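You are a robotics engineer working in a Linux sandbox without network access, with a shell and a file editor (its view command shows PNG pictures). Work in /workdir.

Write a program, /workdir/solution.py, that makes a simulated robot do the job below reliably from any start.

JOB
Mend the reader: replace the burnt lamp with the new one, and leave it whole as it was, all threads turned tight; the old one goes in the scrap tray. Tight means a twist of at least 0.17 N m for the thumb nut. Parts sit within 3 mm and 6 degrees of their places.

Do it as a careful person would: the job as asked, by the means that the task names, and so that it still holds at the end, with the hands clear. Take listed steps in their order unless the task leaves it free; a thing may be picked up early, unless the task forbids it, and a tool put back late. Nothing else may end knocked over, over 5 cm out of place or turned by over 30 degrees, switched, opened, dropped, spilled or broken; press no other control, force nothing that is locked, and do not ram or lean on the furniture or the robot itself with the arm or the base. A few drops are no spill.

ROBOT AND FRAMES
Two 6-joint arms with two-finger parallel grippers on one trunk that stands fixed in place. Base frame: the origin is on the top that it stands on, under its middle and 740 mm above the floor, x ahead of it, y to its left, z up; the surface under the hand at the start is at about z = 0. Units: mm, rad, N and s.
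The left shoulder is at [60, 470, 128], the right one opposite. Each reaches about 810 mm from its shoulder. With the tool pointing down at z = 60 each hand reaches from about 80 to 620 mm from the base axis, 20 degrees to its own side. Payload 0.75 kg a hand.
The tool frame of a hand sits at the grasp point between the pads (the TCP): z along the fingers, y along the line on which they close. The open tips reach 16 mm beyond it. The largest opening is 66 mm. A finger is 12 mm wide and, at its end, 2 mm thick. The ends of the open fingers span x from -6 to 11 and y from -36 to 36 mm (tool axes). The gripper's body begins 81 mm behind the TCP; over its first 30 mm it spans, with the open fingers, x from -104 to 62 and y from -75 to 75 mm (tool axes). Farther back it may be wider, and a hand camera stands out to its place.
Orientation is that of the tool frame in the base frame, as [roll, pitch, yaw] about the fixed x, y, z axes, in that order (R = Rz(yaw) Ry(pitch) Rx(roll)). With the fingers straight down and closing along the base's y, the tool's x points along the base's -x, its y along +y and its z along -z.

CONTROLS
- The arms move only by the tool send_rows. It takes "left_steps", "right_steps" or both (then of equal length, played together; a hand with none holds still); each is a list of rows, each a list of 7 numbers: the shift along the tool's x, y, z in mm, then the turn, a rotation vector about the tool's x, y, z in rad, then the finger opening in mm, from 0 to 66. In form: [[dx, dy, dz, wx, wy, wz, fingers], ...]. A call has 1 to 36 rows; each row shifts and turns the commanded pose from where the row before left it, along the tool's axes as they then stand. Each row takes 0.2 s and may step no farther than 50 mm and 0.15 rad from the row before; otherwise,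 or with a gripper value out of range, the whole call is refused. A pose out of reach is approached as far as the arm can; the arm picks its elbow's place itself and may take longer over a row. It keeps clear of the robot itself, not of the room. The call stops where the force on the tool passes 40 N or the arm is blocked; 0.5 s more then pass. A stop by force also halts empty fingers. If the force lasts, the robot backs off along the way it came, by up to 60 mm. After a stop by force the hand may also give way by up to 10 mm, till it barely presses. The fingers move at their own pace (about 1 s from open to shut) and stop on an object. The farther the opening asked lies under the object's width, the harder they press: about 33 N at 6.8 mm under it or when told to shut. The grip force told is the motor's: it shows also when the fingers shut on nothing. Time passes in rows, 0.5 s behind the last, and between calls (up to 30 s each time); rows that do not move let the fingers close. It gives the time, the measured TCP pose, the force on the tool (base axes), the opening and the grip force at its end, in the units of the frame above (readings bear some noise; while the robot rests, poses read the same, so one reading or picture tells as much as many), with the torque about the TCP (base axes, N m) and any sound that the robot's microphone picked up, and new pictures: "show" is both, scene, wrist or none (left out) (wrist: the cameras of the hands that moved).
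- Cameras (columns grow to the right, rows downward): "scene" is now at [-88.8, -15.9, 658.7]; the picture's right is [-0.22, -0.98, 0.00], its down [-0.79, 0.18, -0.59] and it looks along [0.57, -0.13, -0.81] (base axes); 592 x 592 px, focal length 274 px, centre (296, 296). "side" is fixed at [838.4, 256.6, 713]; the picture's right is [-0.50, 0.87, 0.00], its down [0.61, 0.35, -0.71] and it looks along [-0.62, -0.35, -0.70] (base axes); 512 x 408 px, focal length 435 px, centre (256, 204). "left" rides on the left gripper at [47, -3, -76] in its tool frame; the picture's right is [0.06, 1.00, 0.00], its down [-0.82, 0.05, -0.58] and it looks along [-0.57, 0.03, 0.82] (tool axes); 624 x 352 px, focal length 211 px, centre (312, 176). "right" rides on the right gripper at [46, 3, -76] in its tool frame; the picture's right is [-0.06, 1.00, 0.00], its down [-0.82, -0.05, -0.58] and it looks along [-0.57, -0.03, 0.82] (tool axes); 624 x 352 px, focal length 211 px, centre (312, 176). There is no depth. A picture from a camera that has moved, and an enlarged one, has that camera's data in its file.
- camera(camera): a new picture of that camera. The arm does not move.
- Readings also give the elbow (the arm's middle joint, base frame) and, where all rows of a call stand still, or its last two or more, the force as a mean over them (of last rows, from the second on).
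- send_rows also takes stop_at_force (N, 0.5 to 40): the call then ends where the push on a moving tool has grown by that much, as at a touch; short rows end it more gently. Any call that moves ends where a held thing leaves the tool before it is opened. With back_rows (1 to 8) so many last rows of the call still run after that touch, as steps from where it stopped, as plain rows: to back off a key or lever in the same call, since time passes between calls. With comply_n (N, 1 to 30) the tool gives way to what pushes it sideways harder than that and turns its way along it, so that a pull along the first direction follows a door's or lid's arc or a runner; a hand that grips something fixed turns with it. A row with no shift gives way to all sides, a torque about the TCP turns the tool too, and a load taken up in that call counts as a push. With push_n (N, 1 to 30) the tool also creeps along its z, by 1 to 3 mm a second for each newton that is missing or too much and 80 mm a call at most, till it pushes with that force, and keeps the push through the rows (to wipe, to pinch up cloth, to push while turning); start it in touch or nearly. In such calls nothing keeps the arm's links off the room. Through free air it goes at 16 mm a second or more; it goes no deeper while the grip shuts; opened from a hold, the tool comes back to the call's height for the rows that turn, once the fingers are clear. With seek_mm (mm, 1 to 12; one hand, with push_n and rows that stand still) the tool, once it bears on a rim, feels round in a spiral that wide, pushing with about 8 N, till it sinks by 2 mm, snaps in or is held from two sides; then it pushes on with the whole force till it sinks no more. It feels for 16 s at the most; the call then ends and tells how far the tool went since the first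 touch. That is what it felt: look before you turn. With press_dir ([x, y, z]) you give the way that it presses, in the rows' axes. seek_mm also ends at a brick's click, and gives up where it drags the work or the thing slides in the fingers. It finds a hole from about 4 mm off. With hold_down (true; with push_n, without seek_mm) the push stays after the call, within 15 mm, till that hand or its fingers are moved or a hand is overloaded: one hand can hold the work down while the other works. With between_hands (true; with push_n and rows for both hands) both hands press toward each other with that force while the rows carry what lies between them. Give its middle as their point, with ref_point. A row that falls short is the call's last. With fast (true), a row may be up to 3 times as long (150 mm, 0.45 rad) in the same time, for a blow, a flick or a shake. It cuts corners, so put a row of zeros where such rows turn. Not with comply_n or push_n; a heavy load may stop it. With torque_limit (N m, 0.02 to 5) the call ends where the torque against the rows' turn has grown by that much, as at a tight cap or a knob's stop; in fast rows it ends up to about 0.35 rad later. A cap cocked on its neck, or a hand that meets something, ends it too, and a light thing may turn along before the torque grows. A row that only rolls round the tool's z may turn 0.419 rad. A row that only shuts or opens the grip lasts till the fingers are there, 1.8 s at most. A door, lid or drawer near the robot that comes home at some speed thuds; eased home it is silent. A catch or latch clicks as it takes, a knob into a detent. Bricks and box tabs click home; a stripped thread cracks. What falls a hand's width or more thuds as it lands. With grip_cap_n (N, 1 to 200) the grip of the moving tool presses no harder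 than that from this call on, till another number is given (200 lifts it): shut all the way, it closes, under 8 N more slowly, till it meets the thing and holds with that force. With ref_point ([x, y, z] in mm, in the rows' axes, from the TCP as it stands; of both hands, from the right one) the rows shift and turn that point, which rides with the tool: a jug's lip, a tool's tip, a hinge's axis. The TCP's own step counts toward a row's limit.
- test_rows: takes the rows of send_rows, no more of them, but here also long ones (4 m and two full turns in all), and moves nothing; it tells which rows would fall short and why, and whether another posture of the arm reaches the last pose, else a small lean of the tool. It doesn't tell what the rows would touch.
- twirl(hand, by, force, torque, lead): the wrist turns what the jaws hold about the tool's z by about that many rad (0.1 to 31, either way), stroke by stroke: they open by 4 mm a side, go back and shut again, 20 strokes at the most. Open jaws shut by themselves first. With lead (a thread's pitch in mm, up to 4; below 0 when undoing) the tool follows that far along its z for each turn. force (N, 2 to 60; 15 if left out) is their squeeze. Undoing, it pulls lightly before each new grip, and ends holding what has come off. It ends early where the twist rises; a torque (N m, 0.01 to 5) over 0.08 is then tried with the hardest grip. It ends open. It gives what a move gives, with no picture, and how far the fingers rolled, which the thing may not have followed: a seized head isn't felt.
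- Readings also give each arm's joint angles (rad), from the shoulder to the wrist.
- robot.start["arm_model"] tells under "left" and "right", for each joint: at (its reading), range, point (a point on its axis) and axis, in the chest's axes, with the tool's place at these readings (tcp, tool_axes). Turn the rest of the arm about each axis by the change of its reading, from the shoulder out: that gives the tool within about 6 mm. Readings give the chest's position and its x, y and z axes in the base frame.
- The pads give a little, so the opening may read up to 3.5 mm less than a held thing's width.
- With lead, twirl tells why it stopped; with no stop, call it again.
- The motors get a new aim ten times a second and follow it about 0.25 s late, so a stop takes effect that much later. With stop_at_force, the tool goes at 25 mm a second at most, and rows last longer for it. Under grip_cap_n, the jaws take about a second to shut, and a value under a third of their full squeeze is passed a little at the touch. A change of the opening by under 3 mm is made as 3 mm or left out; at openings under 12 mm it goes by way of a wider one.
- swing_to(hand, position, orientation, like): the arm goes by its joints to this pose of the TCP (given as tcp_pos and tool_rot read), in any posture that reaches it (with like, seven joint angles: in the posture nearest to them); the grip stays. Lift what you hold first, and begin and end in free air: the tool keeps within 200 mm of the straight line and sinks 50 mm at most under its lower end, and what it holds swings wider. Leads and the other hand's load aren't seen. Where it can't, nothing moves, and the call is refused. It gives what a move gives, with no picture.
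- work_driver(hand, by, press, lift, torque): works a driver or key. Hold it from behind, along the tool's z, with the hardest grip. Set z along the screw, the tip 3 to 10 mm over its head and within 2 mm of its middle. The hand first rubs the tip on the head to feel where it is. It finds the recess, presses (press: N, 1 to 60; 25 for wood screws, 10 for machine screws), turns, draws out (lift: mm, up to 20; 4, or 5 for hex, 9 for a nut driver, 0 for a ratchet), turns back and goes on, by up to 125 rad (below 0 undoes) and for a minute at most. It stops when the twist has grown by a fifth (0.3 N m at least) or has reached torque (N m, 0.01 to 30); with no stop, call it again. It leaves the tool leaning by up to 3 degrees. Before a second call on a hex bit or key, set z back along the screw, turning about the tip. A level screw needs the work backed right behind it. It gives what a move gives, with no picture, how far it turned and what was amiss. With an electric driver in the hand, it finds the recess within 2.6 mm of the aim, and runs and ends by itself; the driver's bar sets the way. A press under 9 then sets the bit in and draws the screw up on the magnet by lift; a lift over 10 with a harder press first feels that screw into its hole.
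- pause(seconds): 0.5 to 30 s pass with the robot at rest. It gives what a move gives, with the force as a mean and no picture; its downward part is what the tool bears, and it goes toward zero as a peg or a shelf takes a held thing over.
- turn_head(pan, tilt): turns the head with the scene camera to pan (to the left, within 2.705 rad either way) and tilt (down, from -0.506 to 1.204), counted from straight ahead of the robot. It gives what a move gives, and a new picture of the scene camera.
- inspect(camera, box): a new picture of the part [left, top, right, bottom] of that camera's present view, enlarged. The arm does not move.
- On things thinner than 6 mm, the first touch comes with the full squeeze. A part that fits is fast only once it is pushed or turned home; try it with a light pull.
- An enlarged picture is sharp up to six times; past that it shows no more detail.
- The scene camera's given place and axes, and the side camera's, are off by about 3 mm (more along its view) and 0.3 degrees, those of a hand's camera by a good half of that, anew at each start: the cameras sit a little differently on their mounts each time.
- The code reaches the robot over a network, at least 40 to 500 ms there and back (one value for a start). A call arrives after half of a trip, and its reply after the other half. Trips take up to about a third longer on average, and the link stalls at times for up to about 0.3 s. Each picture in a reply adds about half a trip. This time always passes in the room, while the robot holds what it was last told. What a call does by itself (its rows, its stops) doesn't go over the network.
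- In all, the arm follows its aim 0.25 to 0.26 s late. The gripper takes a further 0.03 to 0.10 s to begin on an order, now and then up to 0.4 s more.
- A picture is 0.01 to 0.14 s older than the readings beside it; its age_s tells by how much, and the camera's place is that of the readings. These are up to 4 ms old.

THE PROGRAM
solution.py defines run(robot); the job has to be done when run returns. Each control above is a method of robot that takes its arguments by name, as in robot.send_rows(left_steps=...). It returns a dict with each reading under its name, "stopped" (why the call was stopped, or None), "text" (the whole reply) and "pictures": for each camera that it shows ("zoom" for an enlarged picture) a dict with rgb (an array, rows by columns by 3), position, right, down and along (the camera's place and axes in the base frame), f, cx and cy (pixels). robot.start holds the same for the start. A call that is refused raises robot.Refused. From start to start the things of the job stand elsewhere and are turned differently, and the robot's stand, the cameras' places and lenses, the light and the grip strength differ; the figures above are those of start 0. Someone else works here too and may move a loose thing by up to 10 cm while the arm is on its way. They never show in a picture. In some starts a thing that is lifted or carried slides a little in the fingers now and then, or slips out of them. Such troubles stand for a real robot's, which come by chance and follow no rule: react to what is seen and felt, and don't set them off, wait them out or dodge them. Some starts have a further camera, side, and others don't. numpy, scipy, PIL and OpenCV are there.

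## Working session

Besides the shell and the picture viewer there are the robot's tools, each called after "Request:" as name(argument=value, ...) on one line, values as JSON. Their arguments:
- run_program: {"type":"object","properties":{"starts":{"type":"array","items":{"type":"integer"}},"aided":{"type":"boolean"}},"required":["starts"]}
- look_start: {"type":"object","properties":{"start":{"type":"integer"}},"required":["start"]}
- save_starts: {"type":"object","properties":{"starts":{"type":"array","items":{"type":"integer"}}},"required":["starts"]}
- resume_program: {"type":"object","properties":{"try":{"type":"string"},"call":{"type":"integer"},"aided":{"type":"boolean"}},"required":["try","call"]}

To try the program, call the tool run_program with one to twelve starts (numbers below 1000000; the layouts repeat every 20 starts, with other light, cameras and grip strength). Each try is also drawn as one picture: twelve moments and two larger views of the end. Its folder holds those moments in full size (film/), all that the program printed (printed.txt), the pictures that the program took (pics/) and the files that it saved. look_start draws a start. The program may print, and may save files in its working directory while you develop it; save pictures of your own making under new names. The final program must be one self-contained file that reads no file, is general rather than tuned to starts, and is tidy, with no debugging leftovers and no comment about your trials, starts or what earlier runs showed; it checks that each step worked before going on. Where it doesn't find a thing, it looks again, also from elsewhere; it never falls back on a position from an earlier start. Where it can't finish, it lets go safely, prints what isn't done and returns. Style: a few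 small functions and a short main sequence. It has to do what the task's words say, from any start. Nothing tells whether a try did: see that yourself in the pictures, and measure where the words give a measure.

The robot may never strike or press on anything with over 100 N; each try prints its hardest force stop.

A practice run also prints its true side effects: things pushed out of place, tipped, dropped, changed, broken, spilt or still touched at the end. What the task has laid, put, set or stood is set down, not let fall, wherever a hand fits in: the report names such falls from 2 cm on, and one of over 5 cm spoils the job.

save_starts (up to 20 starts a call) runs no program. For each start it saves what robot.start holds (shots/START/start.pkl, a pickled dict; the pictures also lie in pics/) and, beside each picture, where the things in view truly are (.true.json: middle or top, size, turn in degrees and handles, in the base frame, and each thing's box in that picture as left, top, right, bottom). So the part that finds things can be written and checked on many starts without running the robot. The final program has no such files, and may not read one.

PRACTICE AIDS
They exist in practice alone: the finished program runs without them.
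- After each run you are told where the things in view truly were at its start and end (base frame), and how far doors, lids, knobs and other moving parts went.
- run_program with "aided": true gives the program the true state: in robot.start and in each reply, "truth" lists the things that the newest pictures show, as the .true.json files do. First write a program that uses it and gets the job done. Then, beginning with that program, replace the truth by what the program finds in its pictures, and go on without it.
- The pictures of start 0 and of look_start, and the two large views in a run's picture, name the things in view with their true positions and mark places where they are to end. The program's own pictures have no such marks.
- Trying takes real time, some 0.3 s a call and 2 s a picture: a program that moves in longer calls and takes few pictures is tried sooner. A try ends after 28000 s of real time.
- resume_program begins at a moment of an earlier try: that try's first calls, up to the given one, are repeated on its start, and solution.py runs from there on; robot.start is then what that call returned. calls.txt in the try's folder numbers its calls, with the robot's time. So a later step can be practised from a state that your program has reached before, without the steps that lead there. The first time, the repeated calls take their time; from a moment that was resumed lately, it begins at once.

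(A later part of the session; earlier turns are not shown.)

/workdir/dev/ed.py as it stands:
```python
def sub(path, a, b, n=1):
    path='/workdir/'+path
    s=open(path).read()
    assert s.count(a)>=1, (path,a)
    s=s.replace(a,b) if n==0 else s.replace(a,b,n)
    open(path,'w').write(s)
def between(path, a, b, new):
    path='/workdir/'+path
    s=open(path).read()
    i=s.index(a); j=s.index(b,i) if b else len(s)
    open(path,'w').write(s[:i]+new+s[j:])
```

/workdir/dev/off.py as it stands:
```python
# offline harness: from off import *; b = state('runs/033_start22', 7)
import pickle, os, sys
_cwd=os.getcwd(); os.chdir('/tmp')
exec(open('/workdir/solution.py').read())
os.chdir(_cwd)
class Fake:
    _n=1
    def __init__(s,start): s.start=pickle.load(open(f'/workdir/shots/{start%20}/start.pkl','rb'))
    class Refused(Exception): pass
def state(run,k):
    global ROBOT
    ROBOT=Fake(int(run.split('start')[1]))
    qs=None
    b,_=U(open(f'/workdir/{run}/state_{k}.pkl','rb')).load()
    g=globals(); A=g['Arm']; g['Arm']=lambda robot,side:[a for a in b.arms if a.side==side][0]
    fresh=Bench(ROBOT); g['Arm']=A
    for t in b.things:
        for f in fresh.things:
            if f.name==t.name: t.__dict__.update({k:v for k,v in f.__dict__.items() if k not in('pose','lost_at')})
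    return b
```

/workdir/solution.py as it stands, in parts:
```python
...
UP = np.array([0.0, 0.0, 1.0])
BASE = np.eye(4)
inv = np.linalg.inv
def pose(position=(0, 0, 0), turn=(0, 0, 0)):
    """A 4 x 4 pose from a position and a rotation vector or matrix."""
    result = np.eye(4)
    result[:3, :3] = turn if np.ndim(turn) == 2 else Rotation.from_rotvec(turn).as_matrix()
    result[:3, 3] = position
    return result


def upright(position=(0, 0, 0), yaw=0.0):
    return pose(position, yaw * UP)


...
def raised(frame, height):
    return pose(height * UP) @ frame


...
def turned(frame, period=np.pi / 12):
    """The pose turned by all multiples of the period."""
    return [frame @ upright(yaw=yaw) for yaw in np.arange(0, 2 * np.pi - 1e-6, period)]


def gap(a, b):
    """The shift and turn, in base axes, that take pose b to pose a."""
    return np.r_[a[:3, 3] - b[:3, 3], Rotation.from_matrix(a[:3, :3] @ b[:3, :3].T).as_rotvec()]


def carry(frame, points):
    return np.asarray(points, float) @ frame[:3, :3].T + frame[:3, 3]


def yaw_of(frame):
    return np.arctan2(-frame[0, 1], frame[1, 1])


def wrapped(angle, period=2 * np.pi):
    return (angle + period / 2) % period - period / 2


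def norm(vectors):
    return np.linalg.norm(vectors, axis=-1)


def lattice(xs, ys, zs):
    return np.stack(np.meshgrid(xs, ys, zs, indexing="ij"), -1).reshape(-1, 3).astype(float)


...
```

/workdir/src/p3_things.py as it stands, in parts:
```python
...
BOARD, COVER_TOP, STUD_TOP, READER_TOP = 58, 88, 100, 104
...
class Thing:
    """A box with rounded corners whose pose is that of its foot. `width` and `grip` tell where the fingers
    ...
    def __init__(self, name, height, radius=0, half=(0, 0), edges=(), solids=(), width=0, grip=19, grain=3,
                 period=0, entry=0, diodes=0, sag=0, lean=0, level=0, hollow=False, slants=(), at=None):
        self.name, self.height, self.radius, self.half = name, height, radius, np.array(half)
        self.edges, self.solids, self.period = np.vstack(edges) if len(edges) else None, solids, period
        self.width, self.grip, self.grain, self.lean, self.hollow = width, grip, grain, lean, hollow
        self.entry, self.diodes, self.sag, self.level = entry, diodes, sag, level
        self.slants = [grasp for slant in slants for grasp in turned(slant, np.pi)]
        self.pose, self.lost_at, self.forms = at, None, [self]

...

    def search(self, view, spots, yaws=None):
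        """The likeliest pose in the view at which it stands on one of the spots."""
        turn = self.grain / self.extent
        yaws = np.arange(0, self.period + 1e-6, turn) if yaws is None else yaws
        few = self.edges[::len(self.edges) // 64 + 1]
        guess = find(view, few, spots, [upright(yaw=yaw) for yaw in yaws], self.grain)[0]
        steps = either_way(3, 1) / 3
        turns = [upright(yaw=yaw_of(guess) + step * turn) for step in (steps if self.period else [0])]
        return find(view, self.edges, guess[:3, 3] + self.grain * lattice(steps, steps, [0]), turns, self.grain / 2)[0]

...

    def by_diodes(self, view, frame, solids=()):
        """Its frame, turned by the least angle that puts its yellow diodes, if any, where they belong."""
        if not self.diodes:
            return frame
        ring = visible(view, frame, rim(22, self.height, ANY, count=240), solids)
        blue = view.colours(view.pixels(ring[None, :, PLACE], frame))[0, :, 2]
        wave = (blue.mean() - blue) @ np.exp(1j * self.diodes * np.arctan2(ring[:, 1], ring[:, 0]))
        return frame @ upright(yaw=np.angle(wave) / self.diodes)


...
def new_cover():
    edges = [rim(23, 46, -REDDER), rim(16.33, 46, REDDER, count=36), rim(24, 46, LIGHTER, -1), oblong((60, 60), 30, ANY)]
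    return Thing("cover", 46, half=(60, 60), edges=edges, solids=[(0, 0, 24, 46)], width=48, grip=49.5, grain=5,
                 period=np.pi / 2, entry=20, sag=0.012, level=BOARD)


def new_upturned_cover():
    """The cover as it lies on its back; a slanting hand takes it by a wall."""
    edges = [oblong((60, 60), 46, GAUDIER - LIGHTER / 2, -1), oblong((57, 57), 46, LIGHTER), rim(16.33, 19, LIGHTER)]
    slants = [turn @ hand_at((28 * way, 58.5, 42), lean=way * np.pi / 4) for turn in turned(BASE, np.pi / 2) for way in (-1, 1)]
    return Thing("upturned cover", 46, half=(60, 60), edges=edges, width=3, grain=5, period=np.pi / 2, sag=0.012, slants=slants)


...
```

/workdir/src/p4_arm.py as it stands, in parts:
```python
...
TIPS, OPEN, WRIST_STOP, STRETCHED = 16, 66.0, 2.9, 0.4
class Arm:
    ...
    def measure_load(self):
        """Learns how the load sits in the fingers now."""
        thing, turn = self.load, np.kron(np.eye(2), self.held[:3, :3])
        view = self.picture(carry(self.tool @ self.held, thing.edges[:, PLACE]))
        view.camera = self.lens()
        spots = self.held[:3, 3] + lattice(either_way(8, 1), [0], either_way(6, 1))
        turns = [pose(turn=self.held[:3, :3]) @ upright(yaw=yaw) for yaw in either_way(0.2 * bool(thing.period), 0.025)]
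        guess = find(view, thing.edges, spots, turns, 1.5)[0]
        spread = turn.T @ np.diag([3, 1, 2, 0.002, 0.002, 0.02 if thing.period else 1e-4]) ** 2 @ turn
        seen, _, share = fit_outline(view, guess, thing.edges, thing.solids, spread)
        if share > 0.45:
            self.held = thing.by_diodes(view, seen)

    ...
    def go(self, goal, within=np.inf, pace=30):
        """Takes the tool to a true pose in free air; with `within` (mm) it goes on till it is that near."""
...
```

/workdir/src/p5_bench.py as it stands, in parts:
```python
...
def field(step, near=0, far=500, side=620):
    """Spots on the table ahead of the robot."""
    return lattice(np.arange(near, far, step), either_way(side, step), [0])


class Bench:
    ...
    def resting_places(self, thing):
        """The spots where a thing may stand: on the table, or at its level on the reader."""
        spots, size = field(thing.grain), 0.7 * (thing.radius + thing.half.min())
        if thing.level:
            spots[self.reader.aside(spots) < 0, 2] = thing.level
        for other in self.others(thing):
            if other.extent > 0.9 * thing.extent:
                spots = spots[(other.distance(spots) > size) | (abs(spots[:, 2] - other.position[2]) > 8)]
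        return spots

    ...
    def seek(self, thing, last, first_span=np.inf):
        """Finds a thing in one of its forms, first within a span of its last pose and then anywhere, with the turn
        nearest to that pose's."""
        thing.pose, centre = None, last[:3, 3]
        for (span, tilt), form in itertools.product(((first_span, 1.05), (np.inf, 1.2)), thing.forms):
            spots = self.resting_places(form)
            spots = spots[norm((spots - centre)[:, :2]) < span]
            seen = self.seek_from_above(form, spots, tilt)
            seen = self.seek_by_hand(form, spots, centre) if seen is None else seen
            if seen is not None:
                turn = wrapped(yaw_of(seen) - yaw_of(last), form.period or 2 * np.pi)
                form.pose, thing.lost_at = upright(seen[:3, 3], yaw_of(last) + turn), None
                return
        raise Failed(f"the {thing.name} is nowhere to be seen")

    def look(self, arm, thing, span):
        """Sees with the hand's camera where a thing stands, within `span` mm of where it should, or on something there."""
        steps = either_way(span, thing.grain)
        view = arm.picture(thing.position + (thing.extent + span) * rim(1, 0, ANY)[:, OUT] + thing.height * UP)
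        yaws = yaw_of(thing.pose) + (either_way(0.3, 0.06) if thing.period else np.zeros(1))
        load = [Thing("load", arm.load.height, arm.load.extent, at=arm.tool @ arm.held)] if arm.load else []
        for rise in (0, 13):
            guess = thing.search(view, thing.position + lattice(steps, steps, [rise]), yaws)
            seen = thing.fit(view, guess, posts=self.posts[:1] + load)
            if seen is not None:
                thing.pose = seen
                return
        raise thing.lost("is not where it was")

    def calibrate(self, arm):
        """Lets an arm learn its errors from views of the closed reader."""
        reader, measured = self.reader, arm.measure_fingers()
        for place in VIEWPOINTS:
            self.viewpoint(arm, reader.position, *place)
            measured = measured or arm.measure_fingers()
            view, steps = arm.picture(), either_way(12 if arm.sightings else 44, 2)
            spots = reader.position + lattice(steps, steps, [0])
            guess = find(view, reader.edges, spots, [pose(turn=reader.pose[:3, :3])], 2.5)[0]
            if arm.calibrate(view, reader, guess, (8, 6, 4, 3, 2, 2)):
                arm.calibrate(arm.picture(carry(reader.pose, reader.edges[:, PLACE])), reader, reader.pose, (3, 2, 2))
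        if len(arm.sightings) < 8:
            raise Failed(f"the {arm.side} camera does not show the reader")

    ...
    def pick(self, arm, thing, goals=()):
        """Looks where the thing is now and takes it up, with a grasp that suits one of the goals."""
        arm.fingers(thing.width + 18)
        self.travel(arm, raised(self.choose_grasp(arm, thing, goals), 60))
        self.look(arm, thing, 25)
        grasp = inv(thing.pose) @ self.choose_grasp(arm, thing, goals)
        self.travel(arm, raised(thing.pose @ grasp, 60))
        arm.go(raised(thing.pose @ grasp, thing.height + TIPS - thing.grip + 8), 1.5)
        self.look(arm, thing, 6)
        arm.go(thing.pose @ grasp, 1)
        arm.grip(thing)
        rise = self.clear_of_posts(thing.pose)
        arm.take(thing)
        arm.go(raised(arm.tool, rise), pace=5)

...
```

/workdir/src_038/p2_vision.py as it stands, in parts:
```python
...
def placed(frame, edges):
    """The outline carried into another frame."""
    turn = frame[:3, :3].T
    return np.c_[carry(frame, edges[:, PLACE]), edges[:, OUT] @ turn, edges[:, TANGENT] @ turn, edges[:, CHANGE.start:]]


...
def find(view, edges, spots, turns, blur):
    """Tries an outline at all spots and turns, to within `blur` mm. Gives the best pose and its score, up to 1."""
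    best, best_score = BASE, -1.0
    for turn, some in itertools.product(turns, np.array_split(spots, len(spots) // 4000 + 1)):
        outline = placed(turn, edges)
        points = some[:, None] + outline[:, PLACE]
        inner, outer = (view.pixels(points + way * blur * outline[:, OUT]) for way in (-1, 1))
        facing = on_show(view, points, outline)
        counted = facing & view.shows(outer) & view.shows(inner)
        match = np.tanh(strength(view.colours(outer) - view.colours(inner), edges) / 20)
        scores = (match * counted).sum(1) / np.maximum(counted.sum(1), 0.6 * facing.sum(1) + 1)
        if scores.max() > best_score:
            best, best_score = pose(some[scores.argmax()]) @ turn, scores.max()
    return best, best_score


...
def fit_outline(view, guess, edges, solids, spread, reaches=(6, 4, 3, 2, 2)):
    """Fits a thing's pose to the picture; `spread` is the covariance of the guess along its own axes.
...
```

```bash
cd /workdir && cat src/p6*; cat dev/flip.py; cat dev/drop.py; cat dev/hooks.py; cat dev/t11.py
```

```text
# ---------------------------------------------------------------- thumb nuts

THREAD, STROKE = 6, WRIST_STOP / np.pi   # mm that a nut rises till it is free, and in one stroke of the wrist
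SNUG, TIGHT = 0.35, 0.48                 # N m as read, of which the wrist's friction takes up to 0.15


def on_stud(bench, nut):
    return min(norm((nut.position - bench.seat(0, stud)[:3, 3])[:2]) for stud in STUDS) < 4


def reach_nut(bench, nut):
    """Brings the open fingers of the nearest arm over a nut on its stud. Gives that arm."""
    arm = bench.nearest_arm(nut.position)
    arm.fingers(nut.width + 20)
    above = hand_at(nut.position + (nut.height + TIPS + 5) * UP, arm.outward(nut.position)[1])
    bench.travel(arm, raised(above, 12))
    arm.go(above, 1.5)
    return arm


def free_nut(arm, nut, rise):
    """Opens the fingers and raises them from where they take the nut."""
    arm.relax()
    arm.fingers(nut.width + 20)
    arm.go(hand_at(nut.position + (nut.grip + rise) * UP, yaw_of(arm.tool)), pace=10)


def grip_nut(arm, nut, roll):
    """Winds the open hand back to a roll of the wrist and takes the nut anew."""
    free_nut(arm, nut, 3)
    arm.roll_to(roll)
    arm.go(hand_at(nut.position + nut.grip * UP, yaw_of(arm.tool)), 1.3)
    arm.grip(nut)


def comes_off(arm):
    """Pulls lightly on the gripped nut. Tells if it follows."""
    arm.relax()
    low = arm.tool
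    arm.drive(arm.solve(raised(low, 8)), pace=2)
    if arm.tool[2, 3] - low[2, 3] > 3:
        return True
    arm.drive(arm.solve(low))
    return False


def unscrew(bench, nut):
    if not on_stud(bench, nut):
        return bench.set_aside(nut)
    arm = reach_nut(bench, nut)
    for _ in range(11):
        grip_nut(arm, nut, -WRIST_STOP)
        arm.roll_to(WRIST_STOP)
        nut.pose[2, 3] = min(nut.position[2] + STROKE, COVER_TOP + THREAD)
        if nut.position[2] == COVER_TOP + THREAD:
            grip_nut(arm, nut, 0)
            held = inv(arm.tool) @ nut.pose
            if comes_off(arm):
                nut.pose = arm.tool @ held
                arm.take(nut)
                arm.go(raised(arm.tool, 6), pace=4)
                return bench.put_down(arm)
    raise Failed(f"the {nut.name} does not come off")


def start_thread(bench, nut, seat):
    """Brings a nut to its stud and turns it on, without letting go, till it holds. Gives the arm that did it."""
    arm = bench.fetch(nut, seat)
    if abs(arm.held[2, 2]) < 0.99:
        bench.empty_hands()
        arm = bench.fetch(nut, seat)
    wound = hand_at(UP, arm.outward(seat[:3, 3])[1] + WRIST_STOP) @ arm.held
    for _ in bench.offer(arm, upright(seat[:3, 3], yaw_of(wound))):
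        arm.roll_to(-WRIST_STOP, step=0.25)
        if not comes_off(arm):
            arm.load, nut.pose = None, raised(seat, -STROKE)
            return arm


def wrench(arm, nut):
    """Turns a seated nut on in small steps. Tells if it is tight."""
    nut.pose[2, 3], twists = COVER_TOP, [0, 0]
    grip_nut(arm, nut, 1)
    while len(twists) < 16 and sorted(twists)[-2] < TIGHT:
        arm.roll(-0.05)
        twists.append(arm.twist)
    return sorted(twists)[-2] > SNUG


def screw_on(bench, nut, stud):
    if on_stud(bench, nut):
        arm = reach_nut(bench, nut)
    else:
        arm = start_thread(bench, nut, bench.seat(COVER_TOP + THREAD, stud))
    for _ in range(10):
        left = nut.position[2] - COVER_TOP
        grip_nut(arm, nut, WRIST_STOP)
        arm.drive(arm.solve(raised(arm.tool, -1)), press=True)
        if arm.roll_to(-WRIST_STOP, step=0.41 if left > 1.3 else 0.2, torque_limit=0.15) and wrench(arm, nut):
            return free_nut(arm, nut, 20)
        nut.pose[2, 3] = COVER_TOP + max(left - STROKE, 0)
    raise Failed(f"the {nut.name} does not turn tight")


def tighten(bench, nut):
    arm = reach_nut(bench, nut)
    tight = wrench(arm, nut)
    free_nut(arm, nut, 20)
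    if not tight:
        raise Failed(f"the {nut.name} is not tight")


# ---------------------------------------------------------------- setting things right

def tip_over(bench, thing, then):
    """Takes the fallen cover with a slanting hand and sets it down in its next form, a quarter turn on."""
    arm = bench.nearest_arm(thing.position)
    bench.hover(arm, thing)
    bench.look(arm, thing, 25)
    grasp = min((thing.pose @ slant for slant in thing.slants), key=lambda tool: bench.awkwardness(arm, thing, tool))
    arm.fingers(thing.width + 18)
    bench.travel(arm, backed(grasp, 70))
    arm.go(backed(grasp, 30), 1.5)
    arm.go(grasp, 1, pace=10)
    arm.grip(thing)
    arm.take(thing)
    arm.go(raised(arm.tool, 120), pace=10)
    tipped = pose((-thing.half[0], 0, thing.height / 2), (0, np.pi / 2, 0))
    arm.load, arm.held = then, min((turn @ tipped for turn in turned(arm.held, thing.period)), key=lambda held: held[2, 2])
    bench.put_down(arm)


def recover(bench):
    """After a failure: frees the hands, finds what is lost, sets down what is held and rights a fallen cover."""
    bench.free_fingers()
    for thing in bench.things:
        if thing.lost_at is not None:
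            bench.seek(thing, thing.lost_at, 160)
    bench.empty_hands()
    for form, then in zip(bench.covers, bench.covers[1:]):
        if form.pose is not None:
            tip_over(bench, form, then)


# ---------------------------------------------------------------- the job

def scrap(bench):
    lamp, tray = bench.burnt_lamp, bench.tray
    goals = turned(raised(tray.pose, TRAY_FLOOR), np.pi / 6)
    arm = bench.fetch(lamp, tray.pose, goals)
    bench.travel(arm, raised(bench.choose_goal(arm, goals), 130) @ inv(arm.held))
    bench.look(arm, tray, 14)
    bench.put_down(arm, pose(tray.position + TRAY_FLOOR * UP))
    bench.travel(arm, raised(arm.tool, 75))
    bench.look(arm, tray, 14)
    if tray.aside(lamp.position) > -lamp.radius:
        raise Failed("the burnt lamp is not in the tray")


def finish(bench):
    reader = bench.reader
    view = bench.enlarged(bench.overview(), carry(reader.pose, reader.edges[:, PLACE]))
    if reader.fit(view, reader.pose, 1) is None:
        raise Failed("the reader does not look whole")


def plan(bench):
    return [("find the things", bench.survey),
            *[(f"take off the {nut.name}", unscrew, bench, nut) for nut in bench.nuts],
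            ("take off the cover", bench.set_aside, bench.cover),
            ("take off the diffuser", bench.set_aside, bench.diffuser),
            ("scrap the burnt lamp", scrap, bench),
            ("put in the new lamp", bench.install, bench.new_lamp, np.pi / 6),
            ("put on the diffuser", bench.install, bench.diffuser, 2 * np.pi),
            ("put on the cover", bench.install, bench.cover, 2 * np.pi),
            *[(f"screw on the {nut.name}", screw_on, bench, nut, stud) for nut, stud in zip(bench.nuts, STUDS)],
            *[(f"tighten the {nut.name}", tighten, bench, nut) for nut in bench.nuts],
            ("clear the hands and look the reader over", finish, bench)]


def attempt(bench, action, *args):
    """Does a step, and after a failure sets things right and begins it again. Tells if it worked."""
    for tried in range(5):
        try:
            if tried:
                recover(bench)
            action(*args)
            return True
        except (Failed, bench.robot.Refused) as trouble:
            print(f"Trouble: {trouble}.")
    return False


def give_up(bench):
    """Sets down what is held and takes the hands away, as far as that can be done."""
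    for action in (bench.free_fingers, bench.empty_hands, bench.overview):
        with contextlib.suppress(Failed, bench.robot.Refused):
            action()


def run(robot):
    bench = Bench(robot)
    steps = plan(bench)
    for number, (_, *step) in enumerate(steps):
        if not attempt(bench, *step):
            give_up(bench)
            print("Not done: " + ", ".join(name for name, *_ in steps[number:]) + ".")
            return
    print("The reader is mended.")
def run(robot):
    def tweak(b):
        b.cover.pose=pose((302,273,125)); b.cover.lost('dropped')
        for a in b.arms: a.aim=a.q+a.sag(a.q)
        b.arms[0].opening=0
        attempt(b,recover,b)
    try: play(robot,'/workdir/runs/034_start41/state_5.pkl',5,6,tweak)
    except Failed as e: print('FAILED',e)
DROP=(0,90,0)
def run(robot):
    def tweak(b):
        arm=b.arms[0]; b.pick(arm,b.cover)
        arm.go(pose(np.array(DROP)+[0,0,12])@arm.tool)
        try: arm.fingers(66); arm.fingers(0)
        except Failed as e: log('dropped',e)
        b.recover()
    try: play(robot,'/workdir/runs/038_start69/state_5.pkl',5,6,tweak)
    except Failed as e: print('FAILED',e)
import pickle, time, os, traceback, functools
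_LOG=open('log.txt','w'); _TR=open('trace.txt','w')
ROBOT=None; DEPTH=[0]; IMS=[]
def log(*a):
    print(f'[{ROBOT._n-1+BASE_N}]'+' '*DEPTH[0],*a,file=_LOG); _LOG.flush()
def fr(T):
    if T is None: return 'None'
    z=T[:3,2]*np.sign(T[2,2])
    return f'{T[:3,3].round(1)} yaw {np.degrees(yaw_of(T)):.1f} tilt {np.degrees(z[:2]).round(1)}'
def st(arm,tag=''):
    r=arm.reply; h=arm.side
    log(f"t={r['t']}",tag,h,fr(arm.tool),'F',r[h+'_force'],'T',r[h+'_ft_torque'],'w',r[h+'_grip_width'],r[h+'_gripper_force'],r['stopped'] or '')
def extra(r):
    keys=('t:','left_','right_','chest','head','left joints','right joints')
    return ' | '.join(l for l in r['text'].split('\n') if not l.startswith(keys))
def truth(r,name): return [(t['centre'],t['yaw'],t['tilt']) for t in r.get('truth',[]) if t['name']==name]
def brief(a):
    if isinstance(a,Arm): return a.side
    if isinstance(a,Thing): return a.name
    if isinstance(a,np.ndarray) and a.shape==(4,4): return fr(a)
    if isinstance(a,np.ndarray) and a.size<7: return str(a)
    if isinstance(a,(float,np.floating)): return f'{a:.2f}'
    if isinstance(a,(int,str,bool,np.bool_)) or a is None: return str(a)
    return '_'
def traced(owner,name,after=None,before=True):
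    f=owner[name] if isinstance(owner,dict) else getattr(owner,name)
    @functools.wraps(f)
    def g(*a,**k):
        if before: log('>',name,*[brief(x) for x in a],k or '')
        DEPTH[0]+=1; n=ROBOT._n
        try: r=f(*a,**k)
        except Failed as e: log('!!',name,repr(e)); raise
        finally: DEPTH[0]-=1
        if after: after(r,ROBOT._n-n,*a,**k)
        return r
    if isinstance(owner,dict): owner[name]=g
    else: setattr(owner,name,g)
def _go(r,n,arm,goal,within=None,pace=0):
    m=gap(goal,arm.tool); log('go',arm.side,fr(goal),within,'calls',n,'miss',m[:3].round(1),np.degrees(m[3:]).round(1),f"t={arm.reply['t']}")
traced(Arm,'go',_go,False)
traced(Arm,'lower',lambda r,n,arm,*a,**k:st(arm,f'lowered {r:.1f} calls {n}'),False)
traced(Arm,'grip',lambda r,n,arm,*a,**k:st(arm,'grip'),False)
traced(Arm,'measure_fingers',lambda r,n,arm:log('fingers',r,arm.lens_z-arm.mount[2,3]),False)
traced(Arm,'calibrate',lambda r,n,arm,*a:log('calibrate',r),False)
for _n in ('pick','put_down','park','seek','seek_by_hand','seek_from_above','install','fetch','recover','empty_hands'):
    if hasattr(Bench,_n): traced(Bench,_n)
traced(Bench,'look',lambda r,n,b,arm,thing,*a,**k:log('look',thing.name,fr(thing.pose),near_truth(thing.position+thing.height/2*UP,thing.name)),False)
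traced(Arm,'roll',lambda r,n,arm,a,*b,**k:(a<0 and arm.width<30) and log(f'roll {a:.2f} q6 {arm.q[5]:.3f} twist {arm.twist} z {arm.tool[2,3]:.1f} w {arm.width}',r or ''),False)
traced(globals(),'tip_over'); traced(globals(),'recover')
traced(globals(),'wrench',lambda r,n,arm,nut:log('wrench',r,'calls',n),False)
_co=comes_off
def comes_off(arm):
    z=arm.tool[2,3]; d=arm.drive; Z=[]
    def dd(*a,**k): d(*a,**k); Z.append((round(arm.tool[2,3]-z,1),arm.reply[arm.side+'_force'][2]))
    arm.drive=dd
    try: r=_co(arm)
    finally: del arm.drive
    log('comes_off',r,'z %.1f'%z,Z); return r
_pic=Arm.picture
class Spy:
    def __init__(s,r): s.r=r
    def __getattr__(s,n):
        f=getattr(s.r,n)
        if n not in('inspect','camera','turn_head'): return f
        def g(**k):
            global TRUTH
            r=f(**k); TRUTH=r.get('truth',[]); return r
        return g
TRUTH=[]
def near_truth(p,name):
    key={'upturned':'reader cover','standing':'reader cover','thumb':'thumb nut','cover':'reader cover','diffuser':'diffuser ring'}.get(name.split()[0],name)
    c=[t for t in TRUTH if t['name']==key]
    if not c: return 'no truth'
    t=min(c,key=lambda t:norm(np.array(t['centre'])-p)); return f"TRUE {t['centre']} yaw {t['yaw']} tilt {t.get('tilt')} est-true {(p-t['centre']).round(1)}"
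_ml=Arm.measure_load
def _ml2(arm):
    h=arm.held; _ml(arm); r=float(arm.held is not h); d=gap(arm.held,h); log('load',arm.load.name,r,'held',arm.held[:3,3],'change',d[:3],np.degrees(d[3:]),near_truth(carry(arm.tool@h,arm.load.height/2*UP),arm.load.name)); return r
Arm.measure_load=_ml2
_fo=fit_outline
def fit_outline(view,guess,edges,solids,spread,*a):
    r=_fo(view,guess,edges,solids,spread,*a)
    if len(edges)<300:
        sc=find(view,edges,r[0][None,:3,3],[pose(turn=r[0][:3,:3])],1.5)[1]
        log('fit share %.2f score %.2f'%(r[2],sc),fr(r[0]),'pic',ROBOT._n-1)
        im=overlay(view,r[0],edges,solids,k=624/view.size[0]); pickle.dump(({k:v for k,v in view.__dict__.items() if k not in ('hidden','image')},view.image.astype(np.float16),guess,r[0]),open(f'fit_{ROBOT._n-1+BASE_N:04d}.pkl','wb')); cv2.imwrite(f'fit_{ROBOT._n-1+BASE_N:04d}.jpg',im[...,::-1])
    return r
_send=Arm.send
def _send2(arm,steps,**k):
    try: return _send(arm,steps,**k)
    finally:
        e=extra(arm.reply); r=arm.reply; h=arm.side
        print(f"[{ROBOT._n-1+BASE_N}] t={r['t']} {h} rows {len(steps)} tool {fr(arm.tool)} q {np.array2string(arm.q,precision=3)} aim-q {((arm.aim-arm.q-arm.sag(arm.q))*1000).round(1)} F {r[h+'_force']} tw {arm.twist} w {arm.width} {r[h+'_gripper_force']} stic {(arm.stiction*1000).round(1)}",file=_TR); _TR.flush()
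        if e.strip(' |'): log('   note:',e[:300])
Arm.send=_send2
CLASSES={c.__name__:c for c in (Arm,Thing,View,Bench)}
class P(pickle.Pickler):
    def persistent_id(self,o):
        if o is ROBOT: return 'robot'
        if isinstance(o,type) and o in CLASSES.values(): return o.__name__
class U(pickle.Unpickler):
    def persistent_load(self,i): return ROBOT if i=='robot' else CLASSES[i]
def save_state(bench,k):
    P(open(f'state_{k}.pkl','wb')).dump((bench,ROBOT._n-1+BASE_N)); log('STATE',k,'t',max(a.reply['t'] for a in bench.arms))
def load_state(path):
    global BASE_N
    bench,BASE_N=U(open(path,'rb')).load()
    for arm in bench.arms:
        arm.note(ROBOT.start)
        arm.__dict__.setdefault('load_width',0)
        if not hasattr(arm,'stiction'): arm.stiction=STICTION
        if hasattr(arm,'bias'): arm.aim=arm.aim-arm.bias; del arm.bias
    g=globals(); A=g['Arm']; g['Arm']=lambda robot,side:[a for a in bench.arms if a.side==side][0]
    fresh=Bench(ROBOT); g['Arm']=A
    for t in bench.things:
        for f in fresh.things:
            if f.name==t.name: t.__dict__.update({k:v for k,v in f.__dict__.items() if k not in('pose','lost_at','forms')}); t.__dict__.setdefault('lost_at',None); t.__dict__.setdefault('forms',[t])
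    if not hasattr(bench,'covers'):
        bench.covers=fresh.covers[:2]+[bench.cover]; bench.things+=bench.covers[:2]
        for f in bench.covers: f.forms=[bench.cover,bench.covers[0]]
    for t in bench.things+bench.posts: t.__dict__.setdefault('lost_at',None)
    if not hasattr(bench,'posts'): bench.posts=reader_posts(bench.reader.pose); bench.things=[t for t in bench.things if t.name not in ('lens','stud')]
    for k,v in fresh.__dict__.items():
        if k not in bench.__dict__: bench.__dict__[k]=v
    return bench
BASE_N=0
def play(robot,resume=None,first=0,last=None,tweak=None):
    global ROBOT
    ROBOT=robot=Spy(robot)
    bench=load_state(resume) if resume else Bench(robot)
    if tweak: tweak(bench)
    try:
        for k,(text,action,*args) in list(enumerate(plan(bench)))[first:last]:
            log('=====',k,text); ok=attempt(bench,action,*args)
            if not ok: give_up(bench); raise Failed('gave up: '+text)
            save_state(bench,k+1)
    except Exception as e:
        log(traceback.format_exc()); print('FAILED',repr(e)[:200]); return None
    return bench
from off import *
import off,re,time,types,glob,json
from PIL import Image
exec(open('dev/t10.py').read().split('T={')[0].split('import off,re,time,types')[1])
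def pic(f):
    j=json.load(open(f[:-4]+'.json')); d=dict(j); d['rgb']=np.array(Image.open(f).convert('RGB')); return d
b=state('runs/034_start41',5); b.cover.pose=None; arm=b.arms[0]; arm.width=66
V=[('scene',View(pic(f'runs/045_start41/pics/{k}_zoom.png'))) for k in (507,526)]
for k in (492,495,499,502):
    v=View(pic(f'runs/045_start41/pics/{k}_left.png'),arm.behind_fingers); arm.q=arm.solve(v.given@inv(arm.mount))
    for _ in range(5): arm.q=arm.joints_at(v.given@inv(arm.mount))
    v.camera=arm.eye(arm.q); V.append((k,v))
t=new_upturned_cover(); spots=field(5); spots=spots[(norm(spots-[302,273,0])<200)&(b.reader.aside(spots)>20)]
holes=[placed(pose(s),rim(4,19,LIGHTER,count=8)) for s in STUDS]
for tag,E in (('plain',[t.edges]),('bore2',[oblong((60, 60), 46, GAUDIER - LIGHTER / 2, -1,16), oblong((57, 57), 46, LIGHTER,count=12), rim(16.33, 19, LIGHTER,count=72)]),('holes',[oblong((60, 60), 46, GAUDIER - LIGHTER / 2, -1,16), oblong((57, 57), 46, LIGHTER,count=12), rim(16.33, 19, LIGHTER,count=60)]+holes)):
  t.edges=np.vstack(E)
  for k,v in V:
    g=t.search(v,spots); a=askew(t,v,g); r=off._fo(v,a,t.edges,(),np.diag([5,5,4,.02,.02,.1])**2)
    print(tag,k,g[:3,3].round(),'%.0f'%np.degrees(yaw_of(g)),'->',fr(r[0]),'%.2f'%r[2])
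```

```bash
cd /workdir && cat dev/ed.py; cat dev/r.py; cat dev/t10.py; ls runs | tail -30; for d in runs/038_start*; do grep -B1 -h "look cover" $d/log.txt | grep "fit share" | awk '{for(i=1;i<=NF;i++) if($i=="share") printf "%s ",$(i+1)}'; echo; done
```

```text
def sub(path, a, b, n=1):
    path='/workdir/'+path
    s=open(path).read()
    assert s.count(a)>=1, (path,a)
    s=s.replace(a,b) if n==0 else s.replace(a,b,n)
    open(path,'w').write(s)
def between(path, a, b, new):
    path='/workdir/'+path
    s=open(path).read()
    i=s.index(a); j=s.index(b,i) if b else len(s)
    open(path,'w').write(s[:i]+new+s[j:])
def run(robot):
    play(robot)
from off import *
import off,re,time,types
def askew(t,view,guess,blurs=(8,6,4,2)):
    for blur in blurs:
        steps=blur*lattice(*[either_way(2,1)]*3)
        turns=[pose(turn=step/45)@pose(turn=guess[:3,:3]) for step in steps]
        guess=find(view,t.edges[::3],guess[:3,3]+steps,turns,blur)[0]
    return guess
def views(run,b,n=99):
    name=None;out=[]
    for l in open(run+'/log.txt'):
        m=re.search(r'> (seek_\w+|pick|tip_over) _ (?:left )?(upturned cover|cover)',l)
        if m: name=m[2]; how=m[1]
        m=re.match(r'\[(\d+)\]\s+fit share (\S+)',l)
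        if m and name:
            d,img,guess,res=pickle.load(open(f'{run}/fit_{int(m[1]):04d}.pkl','rb'))
            v=View.__new__(View); v.__dict__.update(d); v.image=img.astype(np.float32); v.hidden=None
            if v.camera[2,3]<500: v.hidden=types.MethodType(Arm.behind_fingers,types.SimpleNamespace(lens=b.arms[0].lens,width=66))
            out.append((m[1],name,how,v,guess,float(m[2])))
    return out[:n]
T={'cover':new_cover(),'upturned cover':new_upturned_cover()}
b=state('runs/034_start41',5)
for run,n in (('runs/045_start41',20),('runs/039_start69',6)):
  for k,name,how,v,g,sh in views(run,b,n):
    t=T[name]; t0=time.time(); a=askew(t,v,g); r=off._fo(v,a,t.edges,t.solids,np.diag([5,5,4,.02,.02,.1])**2)
    print(k,name,how[5:],g[:3,3].round(),sh,'->',fr(r[0]),'%.2f'%r[2],'%.1fs'%(time.time()-t0))
036_start60
036_start61
036_start62
036_start63
036_start64
036_start65
036_start66
036_start67
036_start68
037_start58
037_start62
038_start69
038_start70
038_start71
038_start72
038_start73
038_start74
038_start75
038_start76
038_start77
038_start78
038_start79
038_start82
039_start69
040_start69
041_start69
042_start69
043_start69
044_start69
045_start41
0.93 0.93 0.92 0.92 0.91 0.93 
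0.94 0.93 0.93 0.91 0.92 0.93 
0.93 0.92 0.90 0.92 0.93 0.91 
0.93 0.91 0.93 0.92 0.92 0.92 0.91 0.91 
0.95 0.93 0.92 0.90 0.92 0.94 
0.94 0.92 0.93 0.94 0.93 0.93 
0.92 0.92 0.90 0.91 0.89 0.93 
0.93 0.87 0.91 0.92 0.92 0.89 
0.89 0.91 0.92 0.90 0.90 0.91 0.91 0.91 
0.93 0.92 0.91 0.91 0.90 0.90 
0.93 0.91 0.93 0.94 0.91 0.93 
0.93 0.91 0.91 0.93 0.91 0.93 
```

```bash
cd /workdir && cp -r src src_045 && PYTHONPATH=dev:$PYTHONPATH python3 - <<'E'
from ed import sub, between
# find: turns may carry a position
sub('src/p2_vision.py','''    """Tries an outline at all spots and turns, to within `blur` mm. Gives the best pose and its score, up to 1."""
    best, best_score = BASE, -1.0
    for turn, some in itertools.product(turns, np.array_split(spots, len(spots) // 4000 + 1)):
        outline = placed(turn, edges)
''','''    """Tries an outline at all spots, turned like each of the poses `turns`, to within `blur` mm.
    Gives the best pose and its score, up to 1."""
    best, best_score = BASE, -1.0
    for turn, some in itertools.product(turns, np.array_split(spots, len(spots) // 4000 + 1)):
        outline = placed(pose(turn=turn[:3, :3]), edges)
''')
sub('src/p2_vision.py','pose(some[scores.argmax()]) @ turn, scores.max()','pose(some[scores.argmax()], turn[:3, :3]), scores.max()')
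sub('src/p4_arm.py','turns = [pose(turn=self.held[:3, :3]) @ upright(yaw=yaw) for','turns = [self.held @ upright(yaw=yaw) for')
sub('src/p5_bench.py','spots, [pose(turn=reader.pose[:3, :3])], 2.5)','spots, [reader.pose], 2.5)')
sub('src/p3_things.py','hollow=False, slants=(), at=None):','hollow=False, tumbles=False, slants=(), at=None):')
sub('src/p3_things.py','self.entry, self.diodes, self.sag, self.level = entry, diodes, sag, level','self.entry, self.diodes, self.sag, self.level, self.tumbles = entry, diodes, sag, level, tumbles')
between('src/p3_things.py','    def search(self','    def by_diodes','''    def search(self, view, spots, yaws=None, like=BASE):
        """The likeliest pose in the view at which it stands on one of the spots, turned from `like` by one of the yaws."""
        turn = self.grain / self.extent
        yaws = np.arange(0, self.period + 1e-6, turn) if yaws is None else yaws
        few = self.edges[::len(self.edges) // 64 + 1]
        guess = find(view, few, spots, [like @ upright(yaw=yaw) for yaw in yaws], self.grain)[0]
        steps = either_way(3, 1) / 3
        turns = [guess @ upright(yaw=step * turn) for step in (steps if self.period else [0])]
        return find(view, self.edges, guess[:3, 3] + self.grain * lattice(steps, steps, [0]), turns, self.grain / 2)[0]

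    def askew(self, view, guess):
        """The likeliest pose near the guess if it leans on something."""
        for blur in (8, 6, 4, 2):
            steps = blur * lattice(*[either_way(2, 1)] * 3)
            guess = find(view, self.edges[::3], guess[:3, 3] + steps, [pose(turn=step / 45) @ guess for step in steps], blur)[0]
        return guess

    def fit(self, view, guess, rise=4.0, posts=()):
        """Its pose as it stands about at the guess, within `rise` mm of that height; None if it does not."""
        spread = np.diag([5, 5, rise, 0.02, 0.02, 0.1 if self.period else 1e-4]) ** 2
        tops = [(carry(inv(guess), post.position + post.height * UP), post.radius) for post in posts]
        solids = [*self.solids, *((x, y, radius, top) for (x, y, top), radius in tops)]
        seen, _, share = fit_outline(view, guess, self.edges, solids, spread)
        if self.tumbles and share < 0.75:
            leaning, _, better = fit_outline(view, self.askew(view, guess), self.edges, solids, spread)
            if better > max(share, 0.55) + 0.1:
                seen, share = leaning, better
        if share > 0.55:
            leans = self.tumbles and norm(seen[2, :2]) > 0.07
            return seen if leans else upright(seen[:3, 3], yaw_of(self.by_diodes(view, seen, solids)))

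''')
sub('src/p3_things.py','entry=20, sag=0.012, level=BOARD)','entry=20, sag=0.012, level=BOARD, tumbles=True)')
sub('src/p3_things.py','''    return Thing("upturned cover", 46, half=(60, 60), edges=edges, width=3, grain=5, period=np.pi / 2, sag=0.012, slants=slants)''',
'''    return Thing("upturned cover", 46, half=(60, 60), edges=edges, width=3, grain=5, period=np.pi / 2, sag=0.012,
                 tumbles=True, slants=slants)''')
sub('src/p5_bench.py','spots, size = field(thing.grain), 0.7 * (thing.radius + thing.half.min())','spots, size = field(thing.grain), 0 if thing.tumbles else 0.7 * (thing.radius + thing.half.min())')
sub('src/p5_bench.py','''                turn = wrapped(yaw_of(seen) - yaw_of(last), form.period or 2 * np.pi)
                form.pose, thing.lost_at = upright(seen[:3, 3], yaw_of(last) + turn), None
                return
''','''                form.pose = min(turned(seen, form.period or 2 * np.pi), key=lambda same: norm(gap(same, last)[3:]))
                thing.lost_at = None
                return
''')
sub('src/p5_bench.py','yaws = yaw_of(thing.pose) + (either_way(0.3, 0.06) if thing.period else np.zeros(1))','yaws = either_way(0.3 * bool(thing.period), 0.06)')
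sub('src/p5_bench.py','lattice(steps, steps, [rise]), yaws)','lattice(steps, steps, [rise]), yaws, thing.pose)')
sub('src/p5_bench.py','arm.go(raised(thing.pose @ grasp, thing.height + TIPS - thing.grip + 8), 1.5)','arm.go(thing.pose @ raised(grasp, thing.height + TIPS - thing.grip + 8), 1.5)')
E
./build.sh dev/flip.py; python3 -c "
import numpy as np
def either_way(span, step): return np.arange(-(span // step), span // step + 1) * step
print(either_way(0.0,0.06), either_way(0.3,0.06))"; grep -n "np.pi / 2, sag" solution.py
```

```text
[-0.] [-0.3  -0.24 -0.18 -0.12 -0.06  0.    0.06  0.12  0.18  0.24  0.3 ]
359:    return Thing("upturned cover", 46, half=(60, 60), edges=edges, width=3, grain=5, period=np.pi / 2, sag=0.012,
```

Request:
resume_program(try="034_start41", call=426, aided=true)

```text
start 41: the program ran to its end; ended at 1049 s after 133 calls; force stops 0; side effects: none; picture: runs/046_start41/film.png
truly, at the start (base frame, mm): new lamp middle [115.0, -112.0, 6.0], turned -85.0 degrees; reader cover middle [280.0, 100.0, 81.0], turned -90.0 degrees; thumb nut middle [233.0, 147.0, 95.0], turned -90.0 degrees; thumb nut middle [327.0, 147.0, 95.0], turned -90.0 degrees; thumb nut middle [233.0, 53.0, 95.0], turned -90.0 degrees; thumb nut middle [327.0, 53.0, 95.0], turned -90.0 degrees; scrap top [370.0, -160.0, 4.0], turned -90.0 degrees; scrap tray middle [370.0, -160.0, 15.0], turned -90.0 degrees; leaflet middle [532.0, 145.0, 133.0], turned -92.0 degrees
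truly, at the end (base frame, mm): new lamp middle [115.0, -112.0, 6.0], turned -85.0 degrees; diffuser ring middle [280.0, 100.0, 76.0], turned -90.0 degrees; reader cover middle [307.0, 402.0, 23.0], turned -30.0 degrees; thumb nut middle [277.0, 273.0, 8.0], turned 74.0 degrees; thumb nut middle [108.0, 162.0, 8.0], turned 39.0 degrees; thumb nut middle [127.0, 222.0, 8.0], turned 66.0 degrees; thumb nut middle [216.0, 271.0, 8.0], turned 78.0 degrees; burnt lamp middle [280.0, 100.0, 64.0], turned -90.0 degrees; scrap top [370.0, -160.0, 4.0], turned -90.0 degrees; scrap tray middle [370.0, -160.0, 15.0], turned -90.0 degrees; leaflet middle [538.0, 145.0, 133.0], turned -93.0 degrees
```

```bash
cd /workdir && cat runs/046_start41/printed.txt; grep -v " go " runs/046_start41/log.txt | cut -c1-220
```

```text
[392] > recover _ 
[396]  > seek _ cover [302. 273. 125.] yaw -0.0 tilt [0. 0.] 160 
[396]   > seek_from_above _ cover _ 1.05 
[401]    fit share 0.14 score 0.26 [287.8 132.   58. ] yaw 53.4 tilt [ 0.4 -0.5] pic 9
[401]    fit share 0.18 score 0.39 [290.5 100.5  54.1] yaw 43.2 tilt [-20.5  -5.8] pic 9
[401]   > seek_by_hand _ cover _ [302. 273. 125.] 
[406]    fit share 0.28 score 0.23 [402.4 204.5   0.6] yaw 88.3 tilt [2.2 1.5] pic 14
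[406]    fit share 0.36 score 0.35 [426.4 170.9 -33. ] yaw 88.4 tilt [-15.   20.3] pic 14
[409]    fit share 0.28 score 0.27 [414.1 204.9  -6.2] yaw -1.4 tilt [0.9 0.8] pic 17
[409]    fit share 0.27 score 0.30 [419.8 188.  -15.3] yaw -0.7 tilt [-16.6  15.4] pic 17
[413]    fit share 0.20 score 0.24 [341.1 127.6  56.9] yaw 14.7 tilt [0.  0.2] pic 21
[413]    fit share 0.22 score 0.38 [322.9 103.   55.2] yaw -9.9 tilt [ -5.1 -18.1] pic 21
[416]    fit share 0.25 score 0.24 [404.  207.1  -2.4] yaw -1.1 tilt [1.7 0.4] pic 24
[416]    fit share 0.24 score 0.28 [427.3 193.5  -6.4] yaw -6.0 tilt [-32.9  11.9] pic 24
[416]   > seek_from_above _ upturned cover _ 1.05 
[421]    fit share 0.45 score 0.52 [421.7 196.5   0.1] yaw 92.5 tilt [-1.5 -2.4] pic 29
[421]    fit share 0.53 score 0.76 [423.  194.5   1. ] yaw 90.2 tilt [-17.6  -0.4] pic 29
[421]   > seek_by_hand _ upturned cover _ [302. 273. 125.] 
[425]    fit share 0.13 score 0.14 [249.1 160.7  -1.5] yaw 57.8 tilt [-0.1 -0.1] pic 33
[425]    fit share 0.35 score 0.38 [253.7 147.2  -4.6] yaw 71.3 tilt [ 32.7 -11.3] pic 33
[428]    fit share 0.15 score 0.21 [228.2 274.5   2.2] yaw 77.7 tilt [0.5 0.2] pic 36
[428]    fit share 0.26 score 0.41 [222.4 259.7   0.6] yaw 93.0 tilt [ 8.7 39.4] pic 36
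[431]    fit share 0.29 score 0.32 [282.8 210.5  -2.3] yaw -1.5 tilt [0.2 1. ] pic 39
[431]    fit share 0.17 score 0.15 [308.2 224.8  36.9] yaw -4.2 tilt [  6.3 -24.6] pic 39
[434]    fit share 0.41 score 0.41 [418.2 184.8   0.2] yaw 75.7 tilt [-0.1  0.4] pic 42
[434]    fit share 0.92 score 0.81 [415.9 190.3   7.9] yaw 89.0 tilt [-19.8   2.5] pic 42
[434]  > empty_hands _ 
[434]  > tip_over _ upturned cover standing cover 
[437]    fit share 0.94 score 0.84 [415.8 189.8   8.6] yaw -1.6 tilt [-19.2   2.1] pic 45
[437]   look upturned cover [415.8 189.8   8.6] yaw -1.6 tilt [-19.2   2.1] TRUE [405.0, 193.0, 30.0] yaw -92.0 tilt 160 est-true [10.8 -3.2  1.6]
[443]   t=896.5 grip left [348.  219.7  27.6] yaw 89.0 tilt [-12.4  42. ] F [0.0, 1.5, -0.8] T [-0.05, 0.1, -0.06] w 2.5 32.8 
[444]   > put_down _ left 
[457]    t=928.2 lowered -0.1 calls 8 left [371.5 382.5  87.4] yaw -104.7 tilt [10.1 39.4] F [0.0, 3.2, 11.5] T [0.21, 0.26, -0.06] w 2.5 33.0 
[466]     fit share 1.00 score 0.95 [311.5 379.2  -1.2] yaw -104.6 tilt [-0.2  0. ] pic 74
[466]    look standing cover [311.5 379.2  -1.2] yaw -104.6 tilt [0. 0.] TRUE [308.0, 381.0, 60.0] yaw 67.0 tilt 90 est-true [ 3.5 -1.8 -1.2]
[466]  > tip_over _ standing cover cover 
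[467]    fit share 0.99 score 0.96 [311.4 378.9  -1. ] yaw -104.7 tilt [-0.1  0.1] pic 75
[467]   look standing cover [311.4 378.9  -1. ] yaw -104.7 tilt [0. 0.] TRUE [308.0, 381.0, 60.0] yaw 67.0 tilt 90 est-true [ 3.4 -2.1 -1. ]
[473]   t=959.3 grip left [305.2 353.5  64. ] yaw -104.6 tilt [-10.1 -39.2] F [1.7, 0.4, 0.5] T [0.05, 0.19, -0.05] w 49.3 32.3 
[474]   > put_down _ left 
[486]    t=989.0 lowered -0.9 calls 9 left [309.3 402.   48.3] yaw -30.0 tilt [-35.8  20.6] F [-1.1, 0.0, 8.2] T [-0.03, 0.28, -0.1] w 49.3 32.4 
[494]     fit share 0.92 score 0.92 [314.3 401.   -0.4] yaw -29.9 tilt [ 0.2 -0. ] pic 102
[494]    look cover [314.3 401.   -0.4] yaw -29.9 tilt [0. 0.] TRUE [311.0, 402.0, 23.0] yaw -30.0 tilt 0 est-true [ 3.3 -1.  -0.4]
[494] ===== 5 take off the cover
[494] > fetch _ cover [314.3 401.   -0.4] yaw -29.9 tilt [0. 0.] 
[494]  > pick _ left cover _ 
[498]    fit share 0.90 score 0.86 [314.3 400.8  -0.2] yaw -30.0 tilt [0.  0.1] pic 106
[498]   look cover [314.3 400.8  -0.2] yaw -30.0 tilt [0. 0.] TRUE [311.0, 402.0, 23.0] yaw -30.0 tilt 0 est-true [ 3.3 -1.2 -0.2]
[502]    fit share 0.91 score 0.79 [314.3 400.4  -0.1] yaw -30.0 tilt [-0.1  0.1] pic 110
[502]   look cover [314.3 400.4  -0.1] yaw -30.0 tilt [0. 0.] TRUE [311.0, 402.0, 23.0] yaw -30.0 tilt 0 est-true [ 3.3 -1.6 -0.1]
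[506]   t=1018.8 grip left [315.3 399.9  50.3] yaw -14.9 tilt [0.  0.1] F [2.3, 0.2, 0.8] T [-0.33, 0.13, -0.11] w 48.0 32.7 
[507] > put_down _ left 
[520]  t=1042.7 lowered -0.2 calls 9 left [311.6 399.7  50.3] yaw -14.9 tilt [-0.2  0.1] F [-2.1, 1.2, 18.8] T [-0.03, 0.52, -0.06] w 48.0 33.1 
[525]   fit share 0.90 score 0.83 [310.6 400.2  -0.4] yaw -30.0 tilt [0.1 0.1] pic 133
[525]  look cover [310.6 400.2  -0.4] yaw -30.0 tilt [0. 0.] TRUE [307.0, 402.0, 23.0] yaw -30.0 tilt 0 est-true [ 3.6 -1.8 -0.4]
[525] STATE 6 t 1049.1
```

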